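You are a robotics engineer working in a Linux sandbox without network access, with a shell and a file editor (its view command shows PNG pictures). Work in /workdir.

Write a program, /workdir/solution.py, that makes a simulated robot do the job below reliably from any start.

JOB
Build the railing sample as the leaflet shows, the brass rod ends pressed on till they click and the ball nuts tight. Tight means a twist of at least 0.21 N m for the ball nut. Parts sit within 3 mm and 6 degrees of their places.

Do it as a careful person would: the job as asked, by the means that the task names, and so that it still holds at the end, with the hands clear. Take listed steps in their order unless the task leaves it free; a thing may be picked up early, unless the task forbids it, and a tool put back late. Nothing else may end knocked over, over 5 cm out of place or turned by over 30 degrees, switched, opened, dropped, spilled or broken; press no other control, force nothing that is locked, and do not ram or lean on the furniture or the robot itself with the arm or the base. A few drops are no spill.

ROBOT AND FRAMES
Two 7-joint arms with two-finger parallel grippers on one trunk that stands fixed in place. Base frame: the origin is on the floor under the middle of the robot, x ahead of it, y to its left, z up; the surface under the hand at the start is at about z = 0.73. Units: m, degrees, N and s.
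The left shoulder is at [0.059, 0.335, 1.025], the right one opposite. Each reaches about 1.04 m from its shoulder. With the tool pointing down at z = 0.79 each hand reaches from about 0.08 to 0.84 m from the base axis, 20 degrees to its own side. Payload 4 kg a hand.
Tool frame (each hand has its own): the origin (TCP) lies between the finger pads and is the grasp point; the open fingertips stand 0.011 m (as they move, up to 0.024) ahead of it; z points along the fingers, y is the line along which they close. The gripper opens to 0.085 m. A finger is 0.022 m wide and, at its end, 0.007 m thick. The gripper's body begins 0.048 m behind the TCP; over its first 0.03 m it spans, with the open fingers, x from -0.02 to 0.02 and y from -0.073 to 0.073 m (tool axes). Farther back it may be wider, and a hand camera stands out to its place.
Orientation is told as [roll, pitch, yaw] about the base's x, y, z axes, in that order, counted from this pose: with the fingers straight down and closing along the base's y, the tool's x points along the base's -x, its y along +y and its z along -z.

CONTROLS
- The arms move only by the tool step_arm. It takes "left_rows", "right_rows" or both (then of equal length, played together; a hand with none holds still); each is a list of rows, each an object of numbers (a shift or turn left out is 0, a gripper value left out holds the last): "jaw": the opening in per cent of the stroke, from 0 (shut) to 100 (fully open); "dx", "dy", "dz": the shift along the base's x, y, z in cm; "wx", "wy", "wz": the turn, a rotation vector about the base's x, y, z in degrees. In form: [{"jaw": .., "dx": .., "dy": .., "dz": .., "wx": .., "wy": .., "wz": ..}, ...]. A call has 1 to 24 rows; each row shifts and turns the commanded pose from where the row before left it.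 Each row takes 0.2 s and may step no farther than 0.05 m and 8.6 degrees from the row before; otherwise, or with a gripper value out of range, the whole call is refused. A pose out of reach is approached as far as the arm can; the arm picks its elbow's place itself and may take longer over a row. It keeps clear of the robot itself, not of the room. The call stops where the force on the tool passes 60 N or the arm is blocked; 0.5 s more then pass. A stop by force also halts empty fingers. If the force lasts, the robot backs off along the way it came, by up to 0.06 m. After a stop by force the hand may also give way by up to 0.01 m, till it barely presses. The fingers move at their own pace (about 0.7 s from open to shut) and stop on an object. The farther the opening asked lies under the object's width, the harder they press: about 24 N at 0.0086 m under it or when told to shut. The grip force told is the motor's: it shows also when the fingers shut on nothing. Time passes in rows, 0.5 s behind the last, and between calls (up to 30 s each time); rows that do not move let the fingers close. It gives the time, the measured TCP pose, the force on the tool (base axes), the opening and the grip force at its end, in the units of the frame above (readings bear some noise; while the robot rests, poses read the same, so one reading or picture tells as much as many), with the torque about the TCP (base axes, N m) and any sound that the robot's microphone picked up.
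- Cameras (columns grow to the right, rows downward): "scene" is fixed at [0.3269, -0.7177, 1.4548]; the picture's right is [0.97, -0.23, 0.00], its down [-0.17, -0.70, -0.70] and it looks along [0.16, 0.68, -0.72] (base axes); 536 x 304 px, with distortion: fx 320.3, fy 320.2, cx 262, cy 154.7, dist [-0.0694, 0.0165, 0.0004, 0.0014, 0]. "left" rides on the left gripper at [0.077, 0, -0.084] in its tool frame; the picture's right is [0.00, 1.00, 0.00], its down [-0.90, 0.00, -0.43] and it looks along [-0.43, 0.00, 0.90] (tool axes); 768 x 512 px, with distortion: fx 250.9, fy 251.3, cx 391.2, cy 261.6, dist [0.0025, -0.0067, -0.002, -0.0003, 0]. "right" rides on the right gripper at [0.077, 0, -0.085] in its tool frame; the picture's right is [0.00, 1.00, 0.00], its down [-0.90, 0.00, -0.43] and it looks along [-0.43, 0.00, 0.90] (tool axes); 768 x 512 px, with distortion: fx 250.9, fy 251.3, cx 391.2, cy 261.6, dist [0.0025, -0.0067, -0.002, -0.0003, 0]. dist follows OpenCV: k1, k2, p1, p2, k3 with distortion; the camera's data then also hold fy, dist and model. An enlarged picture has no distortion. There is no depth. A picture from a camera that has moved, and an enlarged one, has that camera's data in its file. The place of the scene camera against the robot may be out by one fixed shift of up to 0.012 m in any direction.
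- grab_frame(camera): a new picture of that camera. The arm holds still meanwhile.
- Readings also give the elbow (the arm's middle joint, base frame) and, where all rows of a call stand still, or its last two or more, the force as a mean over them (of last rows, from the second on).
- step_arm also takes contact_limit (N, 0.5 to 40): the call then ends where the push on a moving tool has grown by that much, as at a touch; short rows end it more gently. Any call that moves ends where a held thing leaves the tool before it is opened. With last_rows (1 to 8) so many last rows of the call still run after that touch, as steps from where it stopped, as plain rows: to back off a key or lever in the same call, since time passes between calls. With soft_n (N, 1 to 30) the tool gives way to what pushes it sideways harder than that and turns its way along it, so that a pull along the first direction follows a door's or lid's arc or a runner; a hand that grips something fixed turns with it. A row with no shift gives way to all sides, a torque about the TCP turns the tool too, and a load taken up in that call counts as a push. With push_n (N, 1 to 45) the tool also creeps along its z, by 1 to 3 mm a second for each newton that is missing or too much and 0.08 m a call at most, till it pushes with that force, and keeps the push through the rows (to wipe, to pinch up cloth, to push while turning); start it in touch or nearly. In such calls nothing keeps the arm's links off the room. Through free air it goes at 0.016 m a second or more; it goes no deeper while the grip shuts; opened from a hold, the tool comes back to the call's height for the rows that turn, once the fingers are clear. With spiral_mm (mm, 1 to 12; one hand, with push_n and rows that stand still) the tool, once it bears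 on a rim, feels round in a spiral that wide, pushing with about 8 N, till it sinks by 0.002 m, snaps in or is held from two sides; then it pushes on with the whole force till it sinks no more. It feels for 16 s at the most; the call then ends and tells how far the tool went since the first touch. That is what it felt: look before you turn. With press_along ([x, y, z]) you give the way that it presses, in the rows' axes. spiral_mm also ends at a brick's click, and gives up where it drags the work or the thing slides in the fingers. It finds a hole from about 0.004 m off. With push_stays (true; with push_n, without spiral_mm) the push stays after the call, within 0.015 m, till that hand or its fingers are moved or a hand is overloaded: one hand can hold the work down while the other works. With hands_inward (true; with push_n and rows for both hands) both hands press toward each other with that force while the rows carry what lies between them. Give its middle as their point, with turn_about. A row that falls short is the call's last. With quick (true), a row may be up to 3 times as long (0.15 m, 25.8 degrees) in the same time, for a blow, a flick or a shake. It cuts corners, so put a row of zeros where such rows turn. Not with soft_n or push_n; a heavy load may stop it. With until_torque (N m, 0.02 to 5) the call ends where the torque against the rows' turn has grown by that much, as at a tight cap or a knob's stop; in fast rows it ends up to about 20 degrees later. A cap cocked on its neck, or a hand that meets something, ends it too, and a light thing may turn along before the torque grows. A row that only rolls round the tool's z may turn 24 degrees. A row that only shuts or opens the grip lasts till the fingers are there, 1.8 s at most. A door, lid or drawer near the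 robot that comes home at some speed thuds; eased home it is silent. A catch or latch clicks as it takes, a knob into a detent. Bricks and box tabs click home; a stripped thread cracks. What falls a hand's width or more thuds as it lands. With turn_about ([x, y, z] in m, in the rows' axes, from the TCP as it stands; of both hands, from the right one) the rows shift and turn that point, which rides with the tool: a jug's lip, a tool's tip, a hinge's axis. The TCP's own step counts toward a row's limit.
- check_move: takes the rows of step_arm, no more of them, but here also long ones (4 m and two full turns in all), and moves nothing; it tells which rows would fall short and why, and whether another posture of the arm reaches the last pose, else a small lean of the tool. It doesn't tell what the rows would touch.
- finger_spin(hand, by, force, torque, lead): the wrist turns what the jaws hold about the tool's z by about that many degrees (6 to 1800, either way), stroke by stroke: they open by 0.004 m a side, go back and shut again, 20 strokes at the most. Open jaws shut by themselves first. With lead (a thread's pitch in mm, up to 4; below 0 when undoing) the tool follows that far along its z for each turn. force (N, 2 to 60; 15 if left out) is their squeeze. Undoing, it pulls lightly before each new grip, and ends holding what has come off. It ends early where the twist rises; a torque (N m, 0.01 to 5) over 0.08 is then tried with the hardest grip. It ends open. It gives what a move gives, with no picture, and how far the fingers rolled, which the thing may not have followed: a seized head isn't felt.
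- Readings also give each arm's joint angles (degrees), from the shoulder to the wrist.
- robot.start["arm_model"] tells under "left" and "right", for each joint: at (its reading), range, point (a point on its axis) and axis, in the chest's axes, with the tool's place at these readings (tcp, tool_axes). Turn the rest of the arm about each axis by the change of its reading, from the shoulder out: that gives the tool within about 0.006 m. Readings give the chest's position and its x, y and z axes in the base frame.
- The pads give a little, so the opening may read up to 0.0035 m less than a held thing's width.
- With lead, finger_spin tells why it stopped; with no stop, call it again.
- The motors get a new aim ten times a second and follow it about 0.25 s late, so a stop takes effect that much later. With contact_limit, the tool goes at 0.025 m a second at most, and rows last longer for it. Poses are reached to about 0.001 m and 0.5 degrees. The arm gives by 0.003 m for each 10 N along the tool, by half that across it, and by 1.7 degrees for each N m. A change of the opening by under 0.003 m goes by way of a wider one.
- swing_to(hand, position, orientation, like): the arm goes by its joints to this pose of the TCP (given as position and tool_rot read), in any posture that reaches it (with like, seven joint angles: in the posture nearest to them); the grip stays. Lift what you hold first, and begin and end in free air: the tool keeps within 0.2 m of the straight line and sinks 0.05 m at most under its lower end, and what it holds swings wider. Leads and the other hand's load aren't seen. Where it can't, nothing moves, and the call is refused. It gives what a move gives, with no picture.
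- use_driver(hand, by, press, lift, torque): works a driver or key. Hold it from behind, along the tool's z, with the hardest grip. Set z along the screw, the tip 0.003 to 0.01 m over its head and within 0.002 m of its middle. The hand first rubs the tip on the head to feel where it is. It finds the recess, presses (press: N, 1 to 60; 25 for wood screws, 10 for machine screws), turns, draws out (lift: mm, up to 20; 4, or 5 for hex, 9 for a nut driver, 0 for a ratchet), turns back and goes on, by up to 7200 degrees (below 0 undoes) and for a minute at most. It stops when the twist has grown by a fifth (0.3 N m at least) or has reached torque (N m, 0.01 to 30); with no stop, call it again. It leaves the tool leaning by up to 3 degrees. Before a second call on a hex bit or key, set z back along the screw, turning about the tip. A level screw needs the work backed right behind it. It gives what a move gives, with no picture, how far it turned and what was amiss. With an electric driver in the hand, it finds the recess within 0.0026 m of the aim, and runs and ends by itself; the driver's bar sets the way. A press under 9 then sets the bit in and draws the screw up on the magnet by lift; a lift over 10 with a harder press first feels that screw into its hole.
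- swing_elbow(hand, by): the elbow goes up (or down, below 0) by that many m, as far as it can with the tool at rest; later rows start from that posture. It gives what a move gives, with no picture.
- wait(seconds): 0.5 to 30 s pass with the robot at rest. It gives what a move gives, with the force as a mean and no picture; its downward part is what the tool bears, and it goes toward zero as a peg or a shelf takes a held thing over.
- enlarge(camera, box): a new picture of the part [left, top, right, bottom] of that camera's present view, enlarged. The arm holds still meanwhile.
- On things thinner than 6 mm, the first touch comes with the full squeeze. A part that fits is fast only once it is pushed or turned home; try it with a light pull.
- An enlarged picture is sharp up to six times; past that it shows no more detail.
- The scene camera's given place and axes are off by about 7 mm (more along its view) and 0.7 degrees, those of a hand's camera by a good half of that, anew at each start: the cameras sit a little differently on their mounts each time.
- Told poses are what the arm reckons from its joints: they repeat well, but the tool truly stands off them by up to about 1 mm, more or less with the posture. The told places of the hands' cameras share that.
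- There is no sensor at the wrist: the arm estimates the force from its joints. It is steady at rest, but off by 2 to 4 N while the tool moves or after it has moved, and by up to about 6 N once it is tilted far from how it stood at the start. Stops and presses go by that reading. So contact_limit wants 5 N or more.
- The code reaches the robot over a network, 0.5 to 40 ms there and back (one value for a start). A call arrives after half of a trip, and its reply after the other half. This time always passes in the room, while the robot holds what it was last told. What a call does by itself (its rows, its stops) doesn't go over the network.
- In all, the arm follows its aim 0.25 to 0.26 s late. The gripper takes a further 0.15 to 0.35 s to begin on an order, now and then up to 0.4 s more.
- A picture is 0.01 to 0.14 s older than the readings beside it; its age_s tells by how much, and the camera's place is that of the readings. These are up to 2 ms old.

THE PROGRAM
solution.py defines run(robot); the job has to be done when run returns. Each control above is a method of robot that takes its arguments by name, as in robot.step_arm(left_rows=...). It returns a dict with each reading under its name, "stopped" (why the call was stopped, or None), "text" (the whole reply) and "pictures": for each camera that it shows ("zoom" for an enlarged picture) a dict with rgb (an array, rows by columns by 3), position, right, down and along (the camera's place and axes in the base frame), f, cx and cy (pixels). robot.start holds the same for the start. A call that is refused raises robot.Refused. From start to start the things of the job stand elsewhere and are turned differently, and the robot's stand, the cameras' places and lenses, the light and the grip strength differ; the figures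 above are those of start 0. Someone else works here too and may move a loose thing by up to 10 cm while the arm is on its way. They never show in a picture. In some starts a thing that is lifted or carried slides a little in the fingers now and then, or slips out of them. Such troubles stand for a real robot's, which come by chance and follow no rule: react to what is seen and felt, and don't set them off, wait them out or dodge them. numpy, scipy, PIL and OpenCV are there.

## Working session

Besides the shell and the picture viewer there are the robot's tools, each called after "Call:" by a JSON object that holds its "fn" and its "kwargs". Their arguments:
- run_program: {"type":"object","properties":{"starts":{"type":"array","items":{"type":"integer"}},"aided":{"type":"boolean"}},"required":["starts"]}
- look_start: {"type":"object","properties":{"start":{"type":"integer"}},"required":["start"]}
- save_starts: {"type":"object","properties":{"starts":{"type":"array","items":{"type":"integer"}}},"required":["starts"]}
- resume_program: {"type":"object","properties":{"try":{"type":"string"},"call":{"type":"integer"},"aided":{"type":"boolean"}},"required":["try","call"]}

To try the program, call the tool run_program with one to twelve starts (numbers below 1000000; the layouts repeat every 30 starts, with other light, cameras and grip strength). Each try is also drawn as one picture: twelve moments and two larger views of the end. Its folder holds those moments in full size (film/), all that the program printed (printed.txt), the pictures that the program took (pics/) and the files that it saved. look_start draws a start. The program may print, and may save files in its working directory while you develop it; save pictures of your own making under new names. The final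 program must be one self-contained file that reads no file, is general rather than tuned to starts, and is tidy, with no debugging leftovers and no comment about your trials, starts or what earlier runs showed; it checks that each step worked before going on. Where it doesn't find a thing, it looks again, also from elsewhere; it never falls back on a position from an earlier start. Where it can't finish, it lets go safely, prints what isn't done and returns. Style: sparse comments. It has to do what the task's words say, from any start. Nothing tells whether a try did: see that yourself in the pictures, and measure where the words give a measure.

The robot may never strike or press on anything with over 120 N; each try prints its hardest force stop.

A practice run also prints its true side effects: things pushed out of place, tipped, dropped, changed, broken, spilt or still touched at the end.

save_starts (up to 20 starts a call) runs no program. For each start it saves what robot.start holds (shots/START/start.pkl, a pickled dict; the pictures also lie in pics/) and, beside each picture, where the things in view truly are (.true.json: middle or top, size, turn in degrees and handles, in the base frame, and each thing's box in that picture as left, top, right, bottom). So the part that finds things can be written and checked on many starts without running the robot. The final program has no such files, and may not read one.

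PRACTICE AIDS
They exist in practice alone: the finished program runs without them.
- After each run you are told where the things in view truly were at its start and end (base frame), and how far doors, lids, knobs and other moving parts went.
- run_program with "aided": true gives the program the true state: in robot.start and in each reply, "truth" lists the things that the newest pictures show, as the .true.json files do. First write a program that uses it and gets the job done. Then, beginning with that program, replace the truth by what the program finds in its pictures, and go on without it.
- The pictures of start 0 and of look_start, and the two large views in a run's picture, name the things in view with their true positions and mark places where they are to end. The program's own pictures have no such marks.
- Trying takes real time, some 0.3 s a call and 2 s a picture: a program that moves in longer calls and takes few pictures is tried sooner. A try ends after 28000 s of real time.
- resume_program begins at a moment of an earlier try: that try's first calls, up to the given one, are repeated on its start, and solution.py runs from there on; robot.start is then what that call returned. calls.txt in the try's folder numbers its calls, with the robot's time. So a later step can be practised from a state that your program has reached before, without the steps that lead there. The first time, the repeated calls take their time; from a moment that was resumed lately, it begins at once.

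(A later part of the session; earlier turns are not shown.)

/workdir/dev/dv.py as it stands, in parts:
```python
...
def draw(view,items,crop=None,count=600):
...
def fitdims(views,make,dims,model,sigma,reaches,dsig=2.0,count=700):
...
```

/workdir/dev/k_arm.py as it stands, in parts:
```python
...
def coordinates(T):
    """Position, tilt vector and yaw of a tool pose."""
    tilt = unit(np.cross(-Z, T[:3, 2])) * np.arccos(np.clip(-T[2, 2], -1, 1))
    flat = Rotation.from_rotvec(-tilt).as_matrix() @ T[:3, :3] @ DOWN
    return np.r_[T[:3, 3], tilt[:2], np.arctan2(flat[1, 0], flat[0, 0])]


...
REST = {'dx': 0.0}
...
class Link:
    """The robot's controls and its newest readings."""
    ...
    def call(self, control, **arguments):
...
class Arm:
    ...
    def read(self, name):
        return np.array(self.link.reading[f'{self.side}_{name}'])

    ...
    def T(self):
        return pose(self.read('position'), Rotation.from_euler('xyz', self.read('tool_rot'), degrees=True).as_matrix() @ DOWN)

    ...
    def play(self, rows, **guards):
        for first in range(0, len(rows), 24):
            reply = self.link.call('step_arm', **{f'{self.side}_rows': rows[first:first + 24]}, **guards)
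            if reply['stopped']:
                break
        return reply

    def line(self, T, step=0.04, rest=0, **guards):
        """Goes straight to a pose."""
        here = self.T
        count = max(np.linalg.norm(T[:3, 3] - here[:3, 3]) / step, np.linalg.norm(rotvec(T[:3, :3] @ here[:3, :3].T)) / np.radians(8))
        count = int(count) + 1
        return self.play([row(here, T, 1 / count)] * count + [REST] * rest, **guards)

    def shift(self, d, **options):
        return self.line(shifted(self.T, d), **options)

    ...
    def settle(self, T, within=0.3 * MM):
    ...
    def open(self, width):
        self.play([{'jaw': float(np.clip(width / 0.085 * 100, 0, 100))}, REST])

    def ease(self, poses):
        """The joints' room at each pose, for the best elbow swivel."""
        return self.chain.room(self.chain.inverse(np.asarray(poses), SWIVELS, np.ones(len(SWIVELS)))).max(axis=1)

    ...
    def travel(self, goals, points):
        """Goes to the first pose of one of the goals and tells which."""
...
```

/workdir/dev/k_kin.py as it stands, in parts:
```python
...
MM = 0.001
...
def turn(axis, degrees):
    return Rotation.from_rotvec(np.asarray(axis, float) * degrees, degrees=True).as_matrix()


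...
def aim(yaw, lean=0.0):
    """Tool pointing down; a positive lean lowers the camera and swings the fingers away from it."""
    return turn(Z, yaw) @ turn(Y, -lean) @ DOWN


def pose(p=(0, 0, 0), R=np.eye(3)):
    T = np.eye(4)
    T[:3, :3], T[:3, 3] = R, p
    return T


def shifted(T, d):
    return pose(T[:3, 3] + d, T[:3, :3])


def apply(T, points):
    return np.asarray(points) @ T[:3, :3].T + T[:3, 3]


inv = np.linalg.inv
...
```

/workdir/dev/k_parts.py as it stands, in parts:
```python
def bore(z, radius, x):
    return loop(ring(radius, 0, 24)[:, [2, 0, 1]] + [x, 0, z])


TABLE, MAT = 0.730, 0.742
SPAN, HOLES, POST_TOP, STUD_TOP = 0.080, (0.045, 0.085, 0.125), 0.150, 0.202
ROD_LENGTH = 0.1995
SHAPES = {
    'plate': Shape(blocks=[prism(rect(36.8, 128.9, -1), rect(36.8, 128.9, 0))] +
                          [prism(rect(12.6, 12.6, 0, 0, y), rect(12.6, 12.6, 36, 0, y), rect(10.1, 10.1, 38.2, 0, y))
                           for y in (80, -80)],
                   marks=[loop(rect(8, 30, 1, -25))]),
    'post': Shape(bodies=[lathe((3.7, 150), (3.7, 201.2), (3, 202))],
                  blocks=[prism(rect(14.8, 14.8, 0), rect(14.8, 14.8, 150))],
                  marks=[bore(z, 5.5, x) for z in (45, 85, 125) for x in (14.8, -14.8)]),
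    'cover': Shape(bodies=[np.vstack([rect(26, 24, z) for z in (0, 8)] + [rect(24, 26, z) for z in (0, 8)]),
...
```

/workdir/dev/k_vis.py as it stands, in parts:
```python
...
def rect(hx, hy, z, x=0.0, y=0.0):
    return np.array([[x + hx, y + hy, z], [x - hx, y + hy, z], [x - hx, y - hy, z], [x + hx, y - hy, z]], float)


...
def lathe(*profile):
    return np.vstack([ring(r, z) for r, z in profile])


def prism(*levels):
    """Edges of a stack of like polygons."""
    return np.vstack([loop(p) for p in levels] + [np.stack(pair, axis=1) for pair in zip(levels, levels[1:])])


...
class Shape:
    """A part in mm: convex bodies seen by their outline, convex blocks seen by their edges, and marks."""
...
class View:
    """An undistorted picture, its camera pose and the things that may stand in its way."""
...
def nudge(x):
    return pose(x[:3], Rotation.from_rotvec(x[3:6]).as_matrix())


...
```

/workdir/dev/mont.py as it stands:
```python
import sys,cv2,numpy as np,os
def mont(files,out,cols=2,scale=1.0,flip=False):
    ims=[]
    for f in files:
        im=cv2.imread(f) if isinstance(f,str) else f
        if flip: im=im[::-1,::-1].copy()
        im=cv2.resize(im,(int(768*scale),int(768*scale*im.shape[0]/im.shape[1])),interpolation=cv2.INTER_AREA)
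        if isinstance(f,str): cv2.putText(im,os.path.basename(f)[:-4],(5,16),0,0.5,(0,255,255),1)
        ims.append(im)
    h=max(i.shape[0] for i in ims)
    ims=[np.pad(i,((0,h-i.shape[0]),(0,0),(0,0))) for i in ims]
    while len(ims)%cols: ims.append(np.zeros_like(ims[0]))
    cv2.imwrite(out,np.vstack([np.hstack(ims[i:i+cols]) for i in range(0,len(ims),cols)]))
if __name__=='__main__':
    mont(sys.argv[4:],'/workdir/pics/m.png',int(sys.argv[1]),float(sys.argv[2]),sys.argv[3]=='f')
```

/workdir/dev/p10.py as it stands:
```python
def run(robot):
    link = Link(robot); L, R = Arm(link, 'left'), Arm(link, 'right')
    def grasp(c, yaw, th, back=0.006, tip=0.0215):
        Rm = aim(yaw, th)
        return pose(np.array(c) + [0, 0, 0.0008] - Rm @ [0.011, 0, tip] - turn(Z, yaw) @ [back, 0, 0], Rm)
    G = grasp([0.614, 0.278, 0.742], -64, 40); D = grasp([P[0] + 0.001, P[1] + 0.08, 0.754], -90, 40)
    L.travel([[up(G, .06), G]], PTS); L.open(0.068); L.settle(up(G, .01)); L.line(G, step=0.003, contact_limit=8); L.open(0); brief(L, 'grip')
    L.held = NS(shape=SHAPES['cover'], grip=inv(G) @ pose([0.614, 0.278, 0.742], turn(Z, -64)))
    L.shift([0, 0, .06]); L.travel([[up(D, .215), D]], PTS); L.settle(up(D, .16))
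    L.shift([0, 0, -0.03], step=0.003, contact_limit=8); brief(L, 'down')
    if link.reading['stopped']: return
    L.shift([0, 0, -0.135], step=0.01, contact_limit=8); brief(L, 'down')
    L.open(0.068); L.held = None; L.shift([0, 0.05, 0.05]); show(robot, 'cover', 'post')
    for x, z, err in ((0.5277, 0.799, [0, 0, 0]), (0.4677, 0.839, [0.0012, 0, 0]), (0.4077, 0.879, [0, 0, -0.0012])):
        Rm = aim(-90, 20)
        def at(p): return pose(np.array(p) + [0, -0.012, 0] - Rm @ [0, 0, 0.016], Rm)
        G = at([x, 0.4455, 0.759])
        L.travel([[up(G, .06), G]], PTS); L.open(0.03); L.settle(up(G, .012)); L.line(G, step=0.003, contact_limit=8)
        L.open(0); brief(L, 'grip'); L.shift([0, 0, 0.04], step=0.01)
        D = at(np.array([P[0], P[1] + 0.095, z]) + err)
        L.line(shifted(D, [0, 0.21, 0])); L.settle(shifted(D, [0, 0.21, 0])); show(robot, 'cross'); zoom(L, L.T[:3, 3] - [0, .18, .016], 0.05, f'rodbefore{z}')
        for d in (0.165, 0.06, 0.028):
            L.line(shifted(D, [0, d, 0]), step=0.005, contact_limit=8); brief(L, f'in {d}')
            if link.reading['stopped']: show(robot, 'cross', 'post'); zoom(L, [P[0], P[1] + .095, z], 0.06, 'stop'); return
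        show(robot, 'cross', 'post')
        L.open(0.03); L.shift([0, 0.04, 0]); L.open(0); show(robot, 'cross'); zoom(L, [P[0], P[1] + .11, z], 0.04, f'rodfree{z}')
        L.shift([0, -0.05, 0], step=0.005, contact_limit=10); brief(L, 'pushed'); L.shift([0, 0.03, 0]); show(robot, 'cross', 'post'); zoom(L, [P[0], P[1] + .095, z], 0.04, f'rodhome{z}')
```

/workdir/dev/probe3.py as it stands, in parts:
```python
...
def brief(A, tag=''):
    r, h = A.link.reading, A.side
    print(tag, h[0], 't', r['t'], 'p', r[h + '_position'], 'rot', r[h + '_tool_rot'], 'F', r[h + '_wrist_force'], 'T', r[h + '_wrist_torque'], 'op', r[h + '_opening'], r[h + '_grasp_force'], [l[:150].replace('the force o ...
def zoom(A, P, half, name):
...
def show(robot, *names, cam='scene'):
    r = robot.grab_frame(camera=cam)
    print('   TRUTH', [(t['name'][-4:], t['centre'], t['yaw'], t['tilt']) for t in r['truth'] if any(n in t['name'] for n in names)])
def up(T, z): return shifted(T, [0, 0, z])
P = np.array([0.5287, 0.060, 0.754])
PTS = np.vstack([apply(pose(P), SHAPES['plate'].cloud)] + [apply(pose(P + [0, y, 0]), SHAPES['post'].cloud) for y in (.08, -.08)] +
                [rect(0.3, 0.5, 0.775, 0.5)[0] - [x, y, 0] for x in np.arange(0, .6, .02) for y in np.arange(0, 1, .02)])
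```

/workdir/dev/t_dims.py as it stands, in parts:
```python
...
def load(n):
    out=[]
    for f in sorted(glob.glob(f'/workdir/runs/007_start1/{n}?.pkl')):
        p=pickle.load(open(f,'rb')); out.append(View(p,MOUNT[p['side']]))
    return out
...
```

Call:
{"fn": "resume_program", "kwargs": {"try": "011_start1", "call": 80, "aided": true}}

```text
start 1: the program ran to its end; ended at 147 s after 14 calls; force stops 0; side effects: rail cover0 is still touched; picture: runs/014_start1/film.png
truly, at the start (base frame, m): square post middle [0.539, -0.325, 0.843], turned 37.0 degrees; square cover middle [0.614, 0.278, 0.749], turned -64.0 degrees; brass neck middle [0.608, -0.025, 0.749], turned -26.0 degrees; stepped washer middle [0.483, -0.14, 0.754], turned -90.0 degrees; square post middle [0.395, -0.261, 0.843], turned -6.0 degrees; square cover middle [0.638, 0.397, 0.749], turned 100.0 degrees; brass neck middle [0.664, 0.098, 0.749], turned 0.0 degrees; stepped washer middle [0.483, -0.21, 0.754], turned -90.0 degrees; handrail middle [0.357, 0.047, 0.752], turned 99.0 degrees; cross rod middle [0.407, 0.348, 0.759], turned 0.0 degrees; cross rod middle [0.467, 0.348, 0.759], turned 0.0 degrees; cross rod middle [0.527, 0.348, 0.759], turned 0.0 degrees; ball nut middle [0.695, 0.027, 0.763], turned -59.0 degrees; ball nut middle [0.663, -0.056, 0.763], turned -116.0 degrees; brass rod end middle [0.365, -0.311, 0.752], turned -109.0 degrees; brass rod end middle [0.69, -0.17, 0.752], turned -77.0 degrees
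truly, at the end (base frame, m): square post middle [0.528, -0.02, 0.855], turned 90.0 degrees; square cover middle [0.53, 0.14, 0.911], turned -90.0 degrees; stepped washer middle [0.483, -0.14, 0.754], turned -90.0 degrees; square post middle [0.528, 0.14, 0.855], turned -90.0 degrees; square cover middle [0.528, -0.02, 0.761], turned 90.0 degrees; brass neck middle [0.664, 0.098, 0.749], turned 0.0 degrees; stepped washer middle [0.483, -0.21, 0.754], turned -90.0 degrees; handrail middle [0.357, 0.047, 0.752], turned 99.0 degrees; cross rod middle [0.407, 0.348, 0.759], turned 0.0 degrees; cross rod middle [0.467, 0.348, 0.759], turned 0.0 degrees; cross rod middle [0.527, 0.348, 0.759], turned 0.0 degrees; ball nut middle [0.695, 0.027, 0.763], turned -59.0 degrees; ball nut middle [0.663, -0.056, 0.763], turned -116.0 degrees; brass rod end middle [0.365, -0.311, 0.752], turned -109.0 degrees; brass rod end middle [0.69, -0.17, 0.752], turned -77.0 degrees; brass rod end middle [0.337, -0.157, 0.752], turned 100.0 degrees
grip l t 138.4 p [0.609, 0.2881, 0.7662] rot [0.0, -39.7, -63.7] F [-1.5, 2.2, 0.5] T [-0.21, -0.01, -0.04] op 0.052 26.2 []
down l t 147.2 p [0.5298, 0.1515, 0.9283] rot [0.5, -39.8, -90.2] F [-1.7, 1.6, 0.7] T [-0.13, 0.1, 0.18] op 0.052 26.0 ["stopped in row 7 (left hand): the force on the tool changed by as much as was asked; the commanded pose now lies on the row's line, as far along as th"]
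```

```bash
cd /workdir; cut -c1-300 runs/014_start1/printed.txt | head -24
```

```text
grip l t 138.4 p [0.609, 0.2881, 0.7662] rot [0.0, -39.7, -63.7] F [-1.5, 2.2, 0.5] T [-0.21, -0.01, -0.04] op 0.052 26.2 []
down l t 147.2 p [0.5298, 0.1515, 0.9283] rot [0.5, -39.8, -90.2] F [-1.7, 1.6, 0.7] T [-0.13, 0.1, 0.18] op 0.052 26.0 ["stopped in row 7 (left hand): the force on the tool changed by as much as was asked; the commanded pose now lies on the row's line, as far along as th"]
```

```bash
cd /workdir/dev; tail -2 ../runs/014_start1/calls.txt; python3 - <<'E'
s=open('p10.py').read()
a=s.index("    G = grasp([0.614"); b=s.index("    L.shift([0, 0, -0.135]")
s=s[:a]+"""    r = L.play([REST] * 2, push_n=8, spiral_mm=3, press_along=[0, 0, -1]); brief(L, 'spiral'); print(r['text'][-400:]); show(robot, 'cover', 'post')
    if L.T[2, 3] > 0.925: return
"""+s[b:]
open('p10.py','w').write(s)
E
cat k_kin.py k_vis.py k_parts.py k_arm.py probe3.py p10.py > ../solution.py
```

```text
93 145.3 s step_arm
94 147.2 s step_arm
```

Call:
{"fn": "resume_program", "kwargs": {"try": "014_start1", "call": 94, "aided": true}}

```text
start 1: the program ran to its end; ended at 181 s after 23 calls; force stops 0; side effects: rail rod2 is still touched; picture: runs/015_start1/film.png
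truly, at the start (base frame, m): square post middle [0.539, -0.325, 0.843], turned 37.0 degrees; square cover middle [0.614, 0.278, 0.749], turned -64.0 degrees; brass neck middle [0.608, -0.025, 0.749], turned -26.0 degrees; stepped washer middle [0.483, -0.14, 0.754], turned -90.0 degrees; square post middle [0.395, -0.261, 0.843], turned -6.0 degrees; square cover middle [0.638, 0.397, 0.749], turned 100.0 degrees; brass neck middle [0.664, 0.098, 0.749], turned 0.0 degrees; stepped washer middle [0.483, -0.21, 0.754], turned -90.0 degrees; handrail middle [0.357, 0.047, 0.752], turned 99.0 degrees; cross rod middle [0.407, 0.348, 0.759], turned 0.0 degrees; cross rod middle [0.467, 0.348, 0.759], turned 0.0 degrees; cross rod middle [0.527, 0.348, 0.759], turned 0.0 degrees; ball nut middle [0.695, 0.027, 0.763], turned -59.0 degrees; ball nut middle [0.663, -0.056, 0.763], turned -116.0 degrees; brass rod end middle [0.365, -0.311, 0.752], turned -109.0 degrees; brass rod end middle [0.69, -0.17, 0.752], turned -77.0 degrees
truly, at the end (base frame, m): square post middle [0.528, -0.02, 0.855], turned 90.0 degrees; square cover middle [0.527, 0.14, 0.761], turned -90.0 degrees; stepped washer middle [0.483, -0.14, 0.754], turned -90.0 degrees; square post middle [0.528, 0.14, 0.855], turned -90.0 degrees; square cover middle [0.528, -0.02, 0.761], turned 90.0 degrees; brass neck middle [0.664, 0.098, 0.749], turned 0.0 degrees; stepped washer middle [0.483, -0.21, 0.754], turned -90.0 degrees; handrail middle [0.357, 0.047, 0.752], turned 99.0 degrees; cross rod middle [0.407, 0.348, 0.759], turned 0.0 degrees; cross rod middle [0.467, 0.348, 0.759], turned 0.0 degrees; cross rod middle [0.528, 0.258, 0.799], turned 1.0 degrees; ball nut middle [0.695, 0.027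, 0.763], turned -59.0 degrees; ball nut middle [0.663, -0.056, 0.763], turned -116.0 degrees; brass rod end middle [0.365, -0.311, 0.752], turned -109.0 degrees; brass rod end middle [0.69, -0.17, 0.752], turned -77.0 degrees; sample base middle [0.528, 0.06, 0.767], turned -90.0 degrees
spiral l t 157.9 p [0.5269, 0.1514, 0.8482] rot [1.8, -40.6, -91.0] F [-1.0, 2.3, 1.2] T [-0.17, -0.11, 0.06] op 0.052 26.1 ['the left tool went since the first touch: [-0.0029, -0.0002, -0.08]']
.02, -0.29]
right_opening: 0.0558
right_grasp_force: 0.0
right_joint angles: [-101.8, 17.3, -70.8, 88.1, 16.3, 86.0, 120.9]
right_elbow: [0.0261, -0.4451, 1.428]
left joints allow a turn about the tool's z of: [320.0, -130.0]
the left tool went since the first touch: [-0.0029, -0.0002, -0.08]
chest position: [-0.0001, -0.0002, 1.0247]
chest axes: [[1.0, 0.0, 0.0], [0.0, 1.0, 0.0], [0.0, 0.0, 1.0]]
   TRUTH [('post', [0.528, -0.02, 0.855], 90.0, 0), ('over', [0.527, 0.14, 0.831], -90.0, 2), ('post', [0.528, 0.14, 0.855], -90.0, 0), ('over', [0.528, -0.02, 0.761], 90.0, 0)]
down l t 161.7 p [0.5272, 0.1511, 0.7779] rot [1.8, -40.6, -91.0] F [-1.6, 1.3, -0.9] T [0.12, 0.11, -0.04] op 0.052 25.9 ["stopped in row 9 (left hand): the force on the tool changed by as much as was asked; the commanded pose now lies on the row's line, as far along as th"]
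   TRUTH [('post', [0.528, -0.02, 0.855], 90.0, 0), ('over', [0.527, 0.14, 0.761], -90.0, 0), ('post', [0.528, 0.14, 0.855], -90.0, 0), ('over', [0.528, -0.02, 0.761], 90.0, 0)]
grip l t 173.7 p [0.5282, 0.4387, 0.774] rot [0.2, -20.0, -90.0] F [-0.4, -0.8, 0.9] T [0.09, 0.0, 0.11] op 0.0095 25.8 []
   TRUTH [(' rod', [0.407, 0.348, 0.759], 0.0, 90), (' rod', [0.467, 0.348, 0.759], 0.0, 90), (' rod', [0.528, 0.27, 0.799], 0.0, 90)]
in 0.165 l t 181.1 p [0.5286, 0.3463, 0.8139] rot [-0.1, -19.7, -90.3] F [-1.8, 1.9, 0.7] T [-0.1, -0.2, 0.09] op 0.0095 26.0 ["stopped in row 6 (left hand): the force on the tool changed by as much as was asked; the commanded pose now lies on the row's line, as far along as th"]
   TRUTH [('post', [0.528, -0.02, 0.855], 90.0, 0), ('post', [0.528, 0.14, 0.855], -90.0, 0), (' rod', [0.407, 0.348, 0.759], 0.0, 90), (' rod', [0.467, 0.348, 0.759], 0.0, 90), (' rod', [0.528, 0.258, 0.799], 1.0, 90)]
```

```bash
cd /workdir; cut -c1-330 runs/015_start1/printed.txt | head -24
```

```text
spiral l t 157.9 p [0.5269, 0.1514, 0.8482] rot [1.8, -40.6, -91.0] F [-1.0, 2.3, 1.2] T [-0.17, -0.11, 0.06] op 0.052 26.1 ['the left tool went since the first touch: [-0.0029, -0.0002, -0.08]']
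.02, -0.29]
right_opening: 0.0558
right_grasp_force: 0.0
right_joint angles: [-101.8, 17.3, -70.8, 88.1, 16.3, 86.0, 120.9]
right_elbow: [0.0261, -0.4451, 1.428]
left joints allow a turn about the tool's z of: [320.0, -130.0]
the left tool went since the first touch: [-0.0029, -0.0002, -0.08]
chest position: [-0.0001, -0.0002, 1.0247]
chest axes: [[1.0, 0.0, 0.0], [0.0, 1.0, 0.0], [0.0, 0.0, 1.0]]
   TRUTH [('post', [0.528, -0.02, 0.855], 90.0, 0), ('over', [0.527, 0.14, 0.831], -90.0, 2), ('post', [0.528, 0.14, 0.855], -90.0, 0), ('over', [0.528, -0.02, 0.761], 90.0, 0)]
down l t 161.7 p [0.5272, 0.1511, 0.7779] rot [1.8, -40.6, -91.0] F [-1.6, 1.3, -0.9] T [0.12, 0.11, -0.04] op 0.052 25.9 ["stopped in row 9 (left hand): the force on the tool changed by as much as was asked; the commanded pose now lies on the row's line, as far along as th"]
   TRUTH [('post', [0.528, -0.02, 0.855], 90.0, 0), ('over', [0.527, 0.14, 0.761], -90.0, 0), ('post', [0.528, 0.14, 0.855], -90.0, 0), ('over', [0.528, -0.02, 0.761], 90.0, 0)]
grip l t 173.7 p [0.5282, 0.4387, 0.774] rot [0.2, -20.0, -90.0] F [-0.4, -0.8, 0.9] T [0.09, 0.0, 0.11] op 0.0095 25.8 []
   TRUTH [(' rod', [0.407, 0.348, 0.759], 0.0, 90), (' rod', [0.467, 0.348, 0.759], 0.0, 90), (' rod', [0.528, 0.27, 0.799], 0.0, 90)]
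in 0.165 l t 181.1 p [0.5286, 0.3463, 0.8139] rot [-0.1, -19.7, -90.3] F [-1.8, 1.9, 0.7] T [-0.1, -0.2, 0.09] op 0.0095 26.0 ["stopped in row 6 (left hand): the force on the tool changed by as much as was asked; the commanded pose now lies on the row's line, as far along as th"]
   TRUTH [('post', [0.528, -0.02, 0.855], 90.0, 0), ('post', [0.528, 0.14, 0.855], -90.0, 0), (' rod', [0.407, 0.348, 0.759], 0.0, 90), (' rod', [0.467, 0.348, 0.759], 0.0, 90), (' rod', [0.528, 0.258, 0.799], 1.0, 90)]
```

```bash
cd /workdir/dev; python3 mont.py 2 1 n ../runs/015_start1/{rodbefore0.799,stop}.png; grep -l rod ../runs/015_start1/pics/*.json | tail -2; ls ../runs/015_start1/pics | tail -4
```

```text
145_scene.json
145_scene.png
146_zoom.json
146_zoom.png
```

View /workdir/pics/m.png

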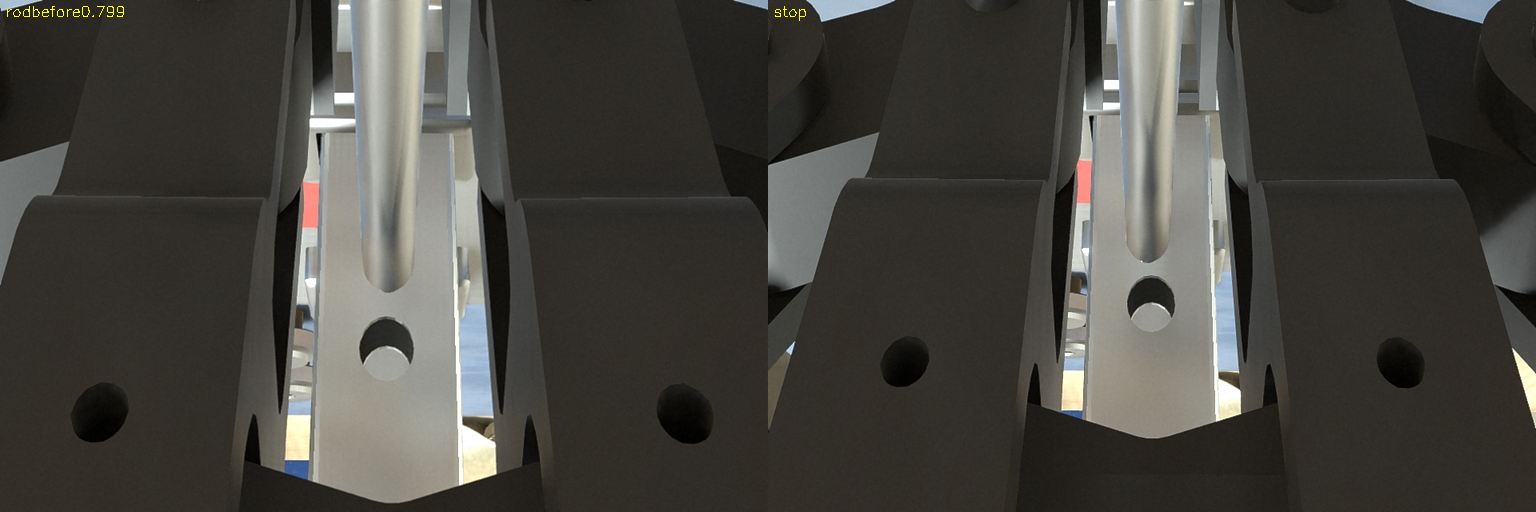

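```bash
cd /workdir/dev; cat > t_x.py <<'E'
exec(open('/workdir/dev/dv.py').read())
for f in ('k_parts','k_arm'): exec(open(f'/workdir/dev/{f}.py').read())
ML=pose(np.array([-.35,-1.57,1.03])*MM,Rotation.from_rotvec([-.333,-.041,.047],degrees=True).as_matrix())
ims=[]
for n,y in (('rodbefore0.799',.27),('stop',.258)):
    p=pickle.load(open(f'../runs/015_start1/{n}.pkl','rb')); v=View(p,ML)
    print(v.eye,p['T'][:3,3])
    ims.append(draw(v,[(SHAPES['post'],pose([.5287,.14,.754],turn(Z,90))),(SHAPES['cover'],pose([.5287,.14,.754])),(SHAPES['rod'],pose([.5285,y+.097,.799],turn(X,90)))],count=1500))
mont(ims,'../pics/m.png',2,1)
E
python3 t_x.py
```

```text
[0.528 0.46  0.865] [0.528 0.359 0.814]
[0.529 0.448 0.866] [0.529 0.346 0.814]
```

View /workdir/pics/m.png

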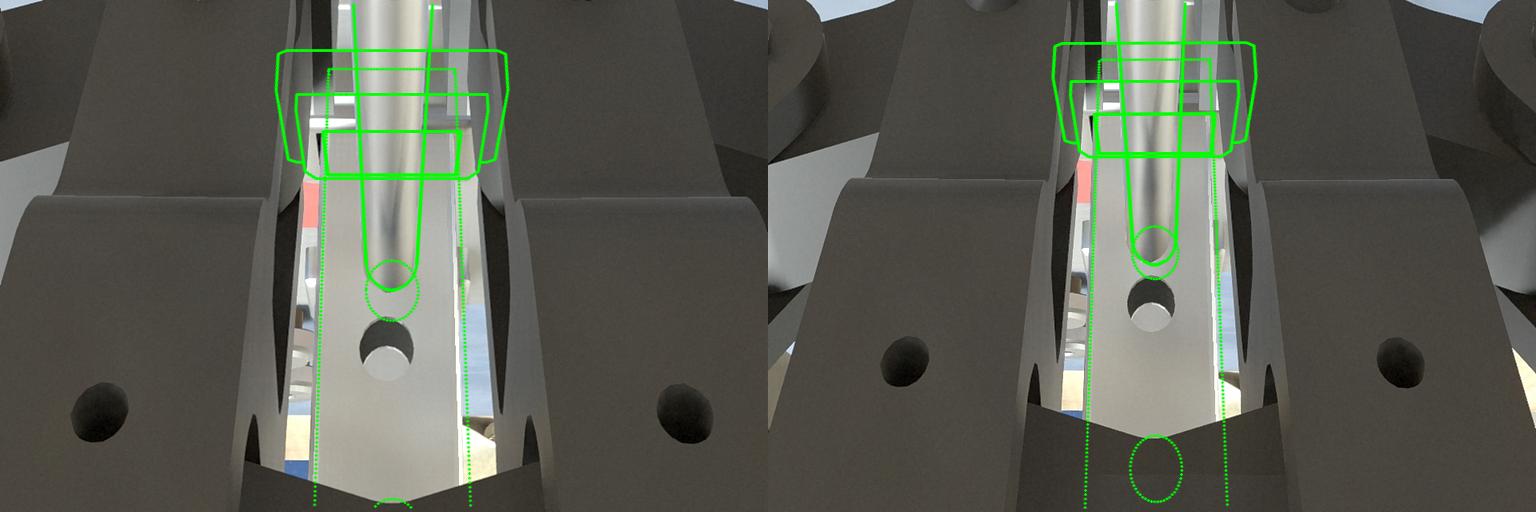

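```bash
cd /workdir/dev; ls ../runs/007_start1/*post* ../runs/008_start1/*.pkl; cat > t_x.py <<'E'
exec(open('/workdir/dev/dv.py').read())
import glob
for f in ('k_parts','k_arm'): exec(open(f'/workdir/dev/{f}.py').read())
M={'left':pose(np.array([-.35,-1.57,1.03])*MM,Rotation.from_rotvec([-.333,-.041,.047],degrees=True).as_matrix()),'right':pose(np.array([.25,1.05,-4.41])*MM,Rotation.from_rotvec([.057,.058,-.188],degrees=True).as_matrix())}
ims=[]
for f in sorted(glob.glob('../runs/007_start1/*post*.pkl')):
    p=pickle.load(open(f,'rb')); v=View(p,M[p['side']])
    ims.append(draw(v,[(SHAPES['post'],pose([.3952,-.2608,.742],turn(Z,-6.4))),(SHAPES['post'],pose([.539,-.325,.742],turn(Z,37)))],count=500))
mont(ims,'../pics/m.png',2,1)
E
python3 t_x.py
```

```text
../runs/007_start1/post0.pkl
../runs/007_start1/post0.png
../runs/007_start1/post1.pkl
../runs/007_start1/post1.png
../runs/007_start1/post2.pkl
../runs/007_start1/post2.png
../runs/008_start1/held-0.08.pkl
../runs/008_start1/held0.08.pkl
```

View /workdir/pics/m.png

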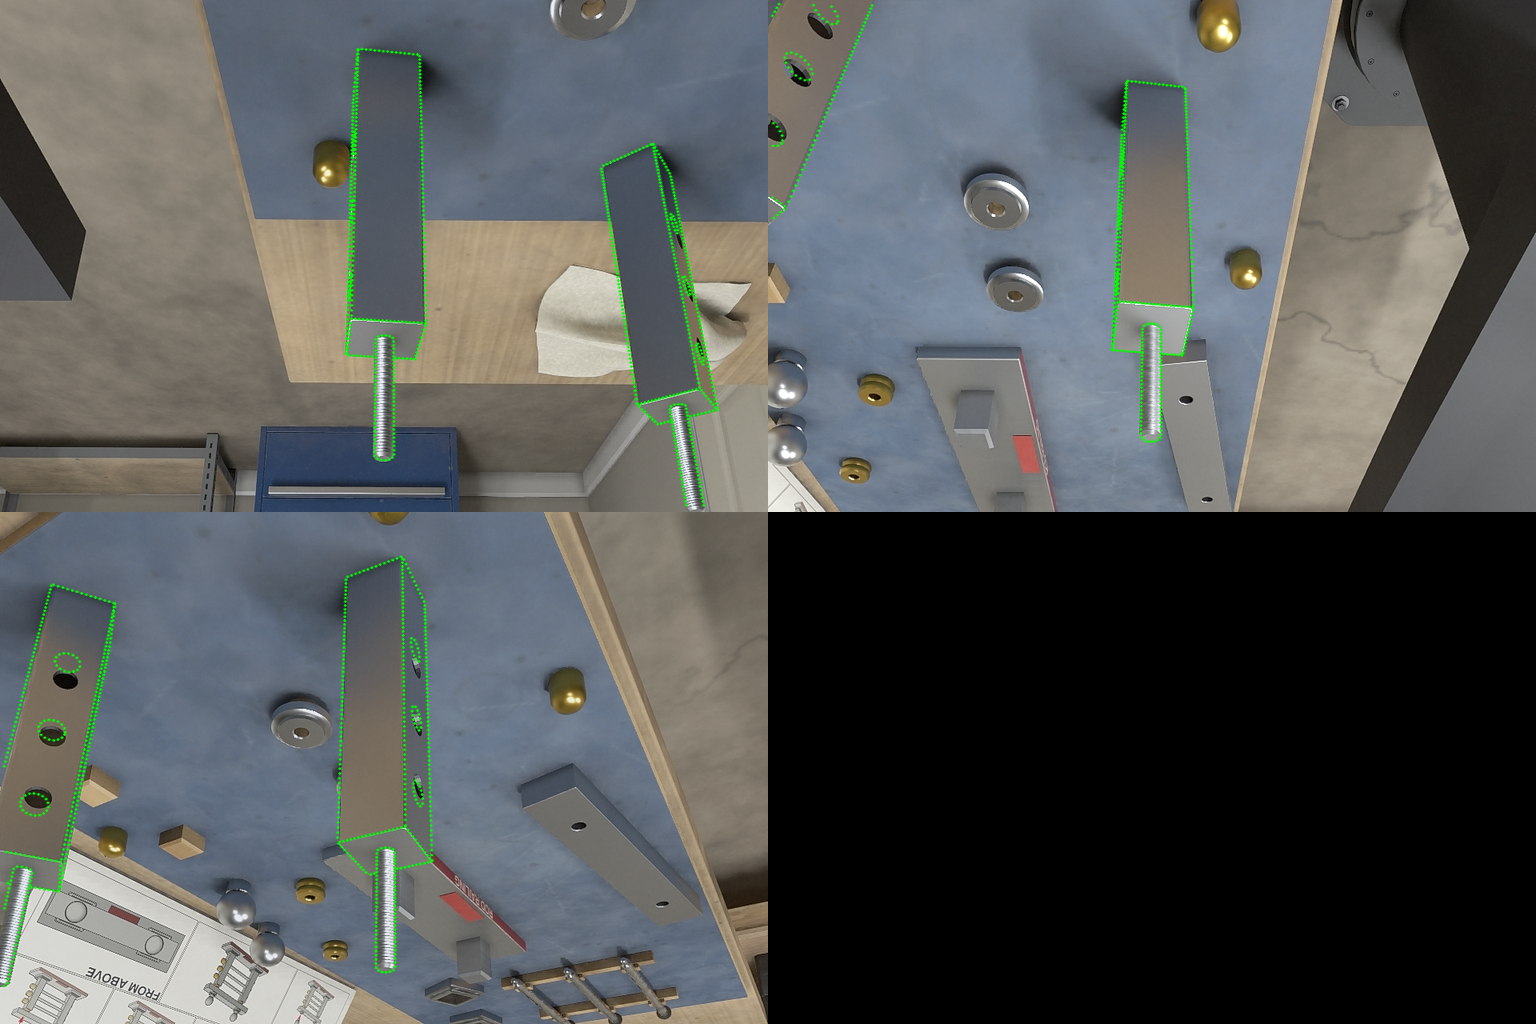

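```bash
cd /workdir/dev; cat > t_x.py <<'E'
exec(open('/workdir/dev/dv.py').read())
import glob
for f in ('k_parts','k_arm'): exec(open(f'/workdir/dev/{f}.py').read())
M={'left':pose(np.array([-.35,-1.57,1.03])*MM,Rotation.from_rotvec([-.333,-.041,.047],degrees=True).as_matrix()),'right':pose(np.array([.25,1.05,-4.41])*MM,Rotation.from_rotvec([.057,.058,-.188],degrees=True).as_matrix())}
def make(a,b,c,r):
    return Shape(bodies=[lathe((3.7, 150), (3.7, 201.2), (3, 202))],blocks=[prism(rect(14.8, 14.8, 0), rect(14.8, 14.8, 150))],marks=[bore(z, r, x) for z in (a,b,c) for x in (14.8, -14.8)]*2)
ims=[]
for fs,T0 in ((['../runs/007_start1/post%d.pkl'%k for k in (0,1,2)],pose([.539,-.325,.742],turn(Z,37))),(['../runs/015_start1/rodbefore0.799.pkl'],pose([.5287,.14,.754],turn(Z,90)))):
    ps=[pickle.load(open(f,'rb')) for f in fs]; vs=[View(p,M[p['side']]) for p in ps]; Cs=[v.T for v in vs]
    mod=lambda x:(T0@nudge(np.r_[x[0],x[1],0,0,0,x[2]]),Cs)
    x,d,q=fitdims(vs,make,dict(a=56,b=88,c=120,r=5.5),mod,np.array([.002,.002,.02]) if len(fs)>1 else np.array([.0001,.001,.001]),[.003,.002,.001,.001],count=1500)
    print(x,d,q)
    ims.append(draw(vs[-1],[(make(**d),mod(x)[0])],crop=apply(T0,make(**d).corners) if len(fs)>1 else None))
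mont(ims,'../pics/m.png',2,1)
E
python3 t_x.py
```

```text
[ 0.001  0.001 -0.019] {'a': 54.58, 'b': 87.77, 'c': 120.9, 'r': 5.38} 0.6211796402931213
[0.    0.001 0.   ] {'a': 55.46, 'b': 88.0, 'c': 120.0, 'r': 5.44} 0.6534519791603088
```

View /workdir/pics/m.png

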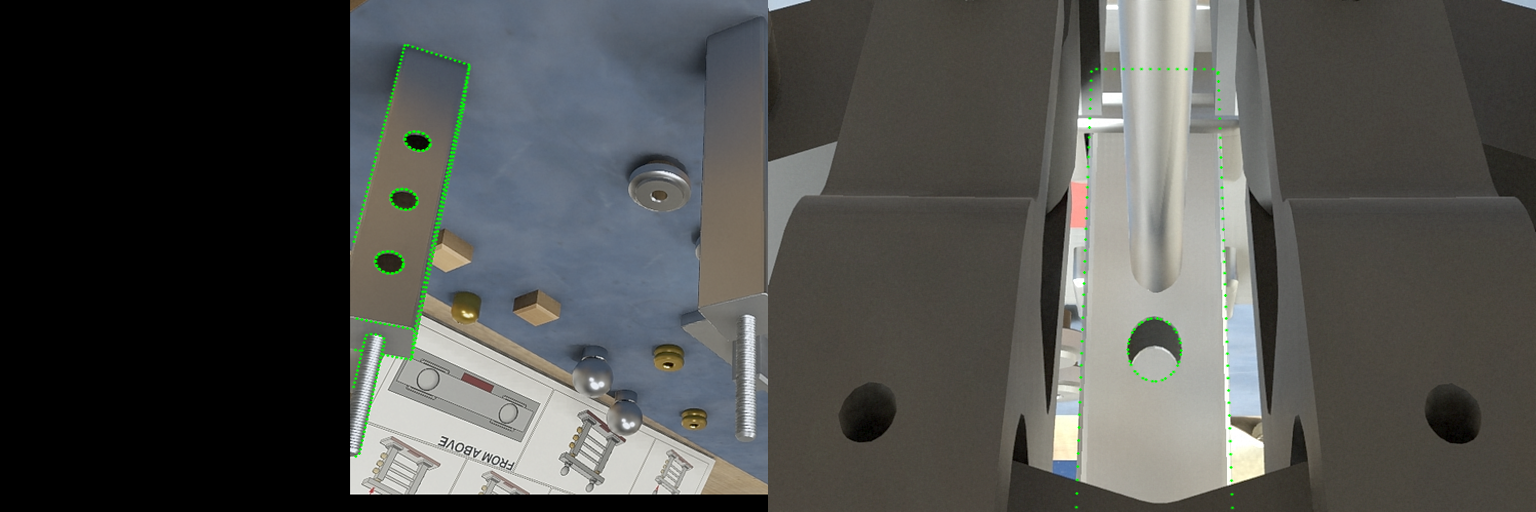

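```bash
cd /workdir/dev; sed -i 's/(0.045, 0.085, 0.125)/(0.055, 0.088, 0.121)/; s/bore(z, 5.5, x) for z in (45, 85, 125)/bore(z, 5.4, x) for z in (55, 88, 121)/' k_parts.py; tail -1 ../runs/015_start1/calls.txt
cat > p10.py <<'E'
def run(robot):
    link = Link(robot); L, R = Arm(link, 'left'), Arm(link, 'right')
    for x, z, err in ((0.5277, 0.809, [0, 0, 0]), (0.4677, 0.842, [0.0012, 0, 0]), (0.4077, 0.875, [0, 0, -0.0012])):
        Rm = aim(-90, 20)
        def at(p): return pose(np.array(p) + [0, -0.012, 0] - Rm @ [0, 0, 0.016], Rm)
        G = at([x, 0.4455, 0.759])
        if z > .81:
            L.travel([[up(G, .06), G]], PTS); L.open(0.03); L.settle(up(G, .012)); L.line(G, step=0.003, contact_limit=8)
            L.open(0); brief(L, 'grip'); L.shift([0, 0, 0.04], step=0.01)
        else: L.shift([0, .012, 0])
        D = at(np.array([P[0], P[1] + 0.095, z]) + err)
        L.line(shifted(D, [0, 0.21, 0])); L.settle(shifted(D, [0, 0.21, 0])); zoom(L, L.T[:3, 3] - [0, .18, .016], 0.05, f'rodbefore{z}')
        for d in (0.155, 0.028):
            L.line(shifted(D, [0, d, 0]), step=0.005, contact_limit=10); brief(L, f'in {d}')
            if link.reading['stopped']: show(robot, 'cross', 'post'); zoom(L, [P[0], P[1] + .095, z], 0.06, 'stop'); return
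        show(robot, 'cross', 'post')
        L.open(0.03); L.shift([0, 0.04, 0]); L.open(0); zoom(L, [P[0], P[1] + .11, z], 0.04, f'rodfree{z}')
        L.shift([0, -0.05, 0], step=0.005, contact_limit=10); brief(L, 'pushed'); L.shift([0, 0.03, 0]); show(robot, 'cross', 'post'); zoom(L, [P[0], P[1] + .095, z], 0.04, f'rodhome{z}')
E
cat k_kin.py k_vis.py k_parts.py k_arm.py probe3.py p10.py > ../solution.py
```

```text
117 181.2 s enlarge
```

Call:
{"fn": "resume_program", "kwargs": {"try": "015_start1", "call": 117, "aided": true}}

```text
start 1: the program ran to its end; ended at 253 s after 59 calls; force stops 0; side effects: none; picture: runs/016_start1/film.png
truly, at the start (base frame, m): square post middle [0.539, -0.325, 0.843], turned 37.0 degrees; square cover middle [0.614, 0.278, 0.749], turned -64.0 degrees; brass neck middle [0.608, -0.025, 0.749], turned -26.0 degrees; stepped washer middle [0.483, -0.14, 0.754], turned -90.0 degrees; square post middle [0.395, -0.261, 0.843], turned -6.0 degrees; square cover middle [0.638, 0.397, 0.749], turned 100.0 degrees; brass neck middle [0.664, 0.098, 0.749], turned 0.0 degrees; stepped washer middle [0.483, -0.21, 0.754], turned -90.0 degrees; handrail middle [0.357, 0.047, 0.752], turned 99.0 degrees; cross rod middle [0.407, 0.348, 0.759], turned 0.0 degrees; cross rod middle [0.467, 0.348, 0.759], turned 0.0 degrees; cross rod middle [0.527, 0.348, 0.759], turned 0.0 degrees; ball nut middle [0.695, 0.027, 0.763], turned -59.0 degrees; ball nut middle [0.663, -0.056, 0.763], turned -116.0 degrees; brass rod end middle [0.365, -0.311, 0.752], turned -109.0 degrees; brass rod end middle [0.69, -0.17, 0.752], turned -77.0 degrees
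truly, at the end (base frame, m): square post middle [0.528, -0.02, 0.855], turned 90.0 degrees; square cover middle [0.528, 0.14, 0.761], turned -90.0 degrees; brass neck middle [0.608, -0.025, 0.749], turned -26.0 degrees; stepped washer middle [0.483, -0.14, 0.754], turned -90.0 degrees; square post middle [0.528, 0.14, 0.855], turned -90.0 degrees; square cover middle [0.528, -0.02, 0.761], turned 90.0 degrees; brass neck middle [0.664, 0.098, 0.749], turned 0.0 degrees; stepped washer middle [0.483, -0.21, 0.754], turned -90.0 degrees; handrail middle [0.357, 0.047, 0.752], turned 99.0 degrees; cross rod middle [0.488, 0.303, 0.758], turned 178.0 degrees; cross rod middle [0.529, 0.058, 0.841], turned 0.0 degrees; cross rod middle [0.528, 0.058, 0.808], turned 0.0 degrees; ball nut middle [0.695, 0.027, 0.763], turned -59.0 degrees; ball nut middle [0.663, -0.056, 0.763], turned -116.0 degrees; brass rod end middle [0.365, -0.311, 0.752], turned -109.0 degrees; brass rod end middle [0.69, -0.17, 0.752], turned -77.0 degrees
 [-0.08, -0.21, 0.15] op 0.0095 25.8 []
   TRUTH [('post', [0.528, -0.02, 0.855], 90.0, 0), ('post', [0.528, 0.14, 0.855], -90.0, 0), (' rod', [0.407, 0.348, 0.759], 0.0, 90), (' rod', [0.467, 0.348, 0.759], 0.0, 90), (' rod', [0.527, 0.088, 0.809], -1.0, 90)]
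pushed l t 201.3 p [0.5277, 0.1787, 0.8236] rot [0.0, -19.8, -90.0] F [-1.2, 1.3, 2.4] T [-0.12, -0.13, 0.15] op 0.0 16.2 ["stopped in row 11 (left hand): the force on the tool changed by as much as was asked; the commanded pose now lies on the row's line, as far along as t"]
   TRUTH [('post', [0.528, -0.02, 0.855], 90.0, 0), ('post', [0.528, 0.14, 0.855], -90.0, 0), (' rod', [0.407, 0.348, 0.759], 0.0, 90), (' rod', [0.467, 0.348, 0.759], 0.0, 90), (' rod', [0.528, 0.058, 0.808], 0.0, 90)]
grip l t 211.8 p [0.468, 0.4388, 0.7746] rot [-0.2, -19.9, -89.8] F [-1.1, -0.5, 0.9] T [0.12, -0.2, 0.2] op 0.0095 25.6 []
in 0.155 l t 220.4 p [0.5294, 0.3034, 0.8572] rot [0.0, -19.8, -90.1] F [-1.7, 1.9, -1.3] T [0.04, 0.08, -0.09] op 0.0095 26.0 []
in 0.028 l t 226.7 p [0.5293, 0.1762, 0.8568] rot [-0.2, -20.4, -89.9] F [-3.2, 2.4, 0.1] T [-0.15, -0.23, 0.15] op 0.0095 25.8 []
   TRUTH [('post', [0.528, -0.02, 0.855], 90.0, 0), ('post', [0.528, 0.14, 0.855], -90.0, 0), (' rod', [0.407, 0.348, 0.759], 0.0, 90), (' rod', [0.529, 0.088, 0.842], -4.0, 89), (' rod', [0.528, 0.058, 0.808], 0.0, 90)]
pushed l t 233.5 p [0.53, 0.1784, 0.8573] rot [-0.3, -20.2, -89.6] F [-0.7, 1.5, 0.6] T [-0.21, -0.08, -0.06] op 0.0 16.0 ["stopped in row 11 (left hand): the force on the tool changed by as much as was asked; the commanded pose now lies on the row's line, as far along as t"]
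   TRUTH [('post', [0.528, -0.02, 0.855], 90.0, 0), ('post', [0.528, 0.14, 0.855], -90.0, 0), (' rod', [0.407, 0.348, 0.759], 0.0, 90), (' rod', [0.529, 0.058, 0.841], 0.0, 90), (' rod', [0.528, 0.058, 0.808], 0.0, 90)]
grip l t 244.4 p [0.4072, 0.439, 0.7738] rot [-0.3, -20.0, -89.9] F [0.0, 1.9, 0.2] T [-0.41, 0.0, -0.08] op 0.0177 25.9 []
in 0.155 l t 252.4 p [0.5291, 0.3322, 0.8898] rot [0.6, -19.5, -89.9] F [-0.1, 1.2, 0.6] T [-0.09, 0.01, 0.01] op 0.0 21.0 ['heard: thud', "stopped in row 8 (left hand): the force on the tool changed by as much as was asked; the commanded pose now lies on the row's line, as far along as th"]
   TRUTH [('post', [0.528, -0.02, 0.855], 90.0, 0), ('post', [0.528, 0.14, 0.855], -90.0, 0), (' rod', [0.488, 0.303, 0.758], 178.0, 86), (' rod', [0.529, 0.058, 0.841], 0.0, 90), (' rod', [0.528, 0.058, 0.808], 0.0, 90)]
```

```bash
cd /workdir/dev; grep -n " 23[3-6]\.. s" ../runs/016_start1/calls.txt
cat > p11.py <<'E'
def run(robot):
    link = Link(robot); L, R = Arm(link, 'left'), Arm(link, 'right')
    for (x, y), z, err in (((0.365, -0.311), 0.842, [0, 0, 0]), ((0.69, -0.17), 0.809, [0.001, 0, 0.0005])):
        opts = []
        for yaw in range(-180, 180, 30):
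            Rm = aim(yaw, 30)
            opts.append(pose(np.array([x, y, 0.743]) - Rm @ [0.011, 0, 0.0238] - turn(Z, yaw) @ [0.004, 0, 0], Rm))
        e = R.ease(opts); G = opts[int(np.argmax(e))]; print(e.round())
        R.travel([[up(G, .07), G]], PTS); R.open(0.04); zoom(R, [x, y, .75], 0.03, f'pre{z}'); R.settle(up(G, .025)); R.line(G, step=0.004, contact_limit=8); R.open(0); brief(R, 'grip')
        grip = inv(R.T) @ pose([x, y, 0.742], turn(Z, np.degrees(coordinates(G)[5])))
        R.held = NS(shape=SHAPES['end'], grip=grip); R.shift([0, 0, .06])
        D = pose(np.array([P[0], P[1] - 0.095, z]) + err, np.array([[0, 0, -1], [1, 0, 0], [0, -1, 0]]).T) @ inv(grip)
        print(np.degrees(coordinates(D)[3:]))
        R.travel([[shifted(D, [0, -0.04, 0]), D]], PTS); R.settle(shifted(D, [0, -0.02, 0])); zoom(R, [P[0], P[1] - .11, z], 0.035, f'held{z}'); show(robot, 'rod')
        B = pose([P[0], P[1] + .095 + .0237, z + .0146], aim(-90, 20))
        L.line(shifted(B, [0, 0.01, 0])); L.settle(shifted(B, [0, 0.005, 0])); L.shift([0, -0.01, 0], step=0.002, contact_limit=6); brief(L, 'back')
        R.shift([0, 0.02, 0], step=0.002, contact_limit=7); brief(R, 'touch'); show(robot, 'rod', 'post'); zoom(R, [P[0], P[1] - .11, z], 0.035, f'touch{z}')
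        for k in range(8):
            r = link.call('step_arm', left_rows=[{'dy': -0.1}, REST, REST], right_rows=[{'dy': 0.1}, REST, REST])
            print(r['left_position'][1], r['right_position'][1], r['left_wrist_force'], r['right_wrist_force'], [l for l in r['text'].split('\n') if 'heard' in l])
            if 'click' in r['text'] or r['right_wrist_force'][1] < -38: break
        show(robot, 'rod', 'post'); zoom(R, [P[0], P[1] - .11, z], 0.035, f'on{z}')
        link.call('step_arm', left_rows=[{'dy': 0.1 * (k + 2)}, REST], right_rows=[{'dy': -0.1 * (k + 2)}, REST]); brief(R, 'eased')
        R.open(0.04); R.held = None; R.shift([0, -0.05, 0.02]); L.shift([0, 0.02, 0]); show(robot, 'rod', 'post'); zoom(R, [P[0], P[1] - .11, z], 0.035, f'left{z}')
E
cat k_kin.py k_vis.py k_parts.py k_arm.py probe3.py p11.py > ../solution.py
```

```text
157:157 233.5 s step_arm
158:158 234.2 s step_arm
159:159 234.3 s grab_frame
160:160 234.3 s enlarge
161:161 236.7 s step_arm
```

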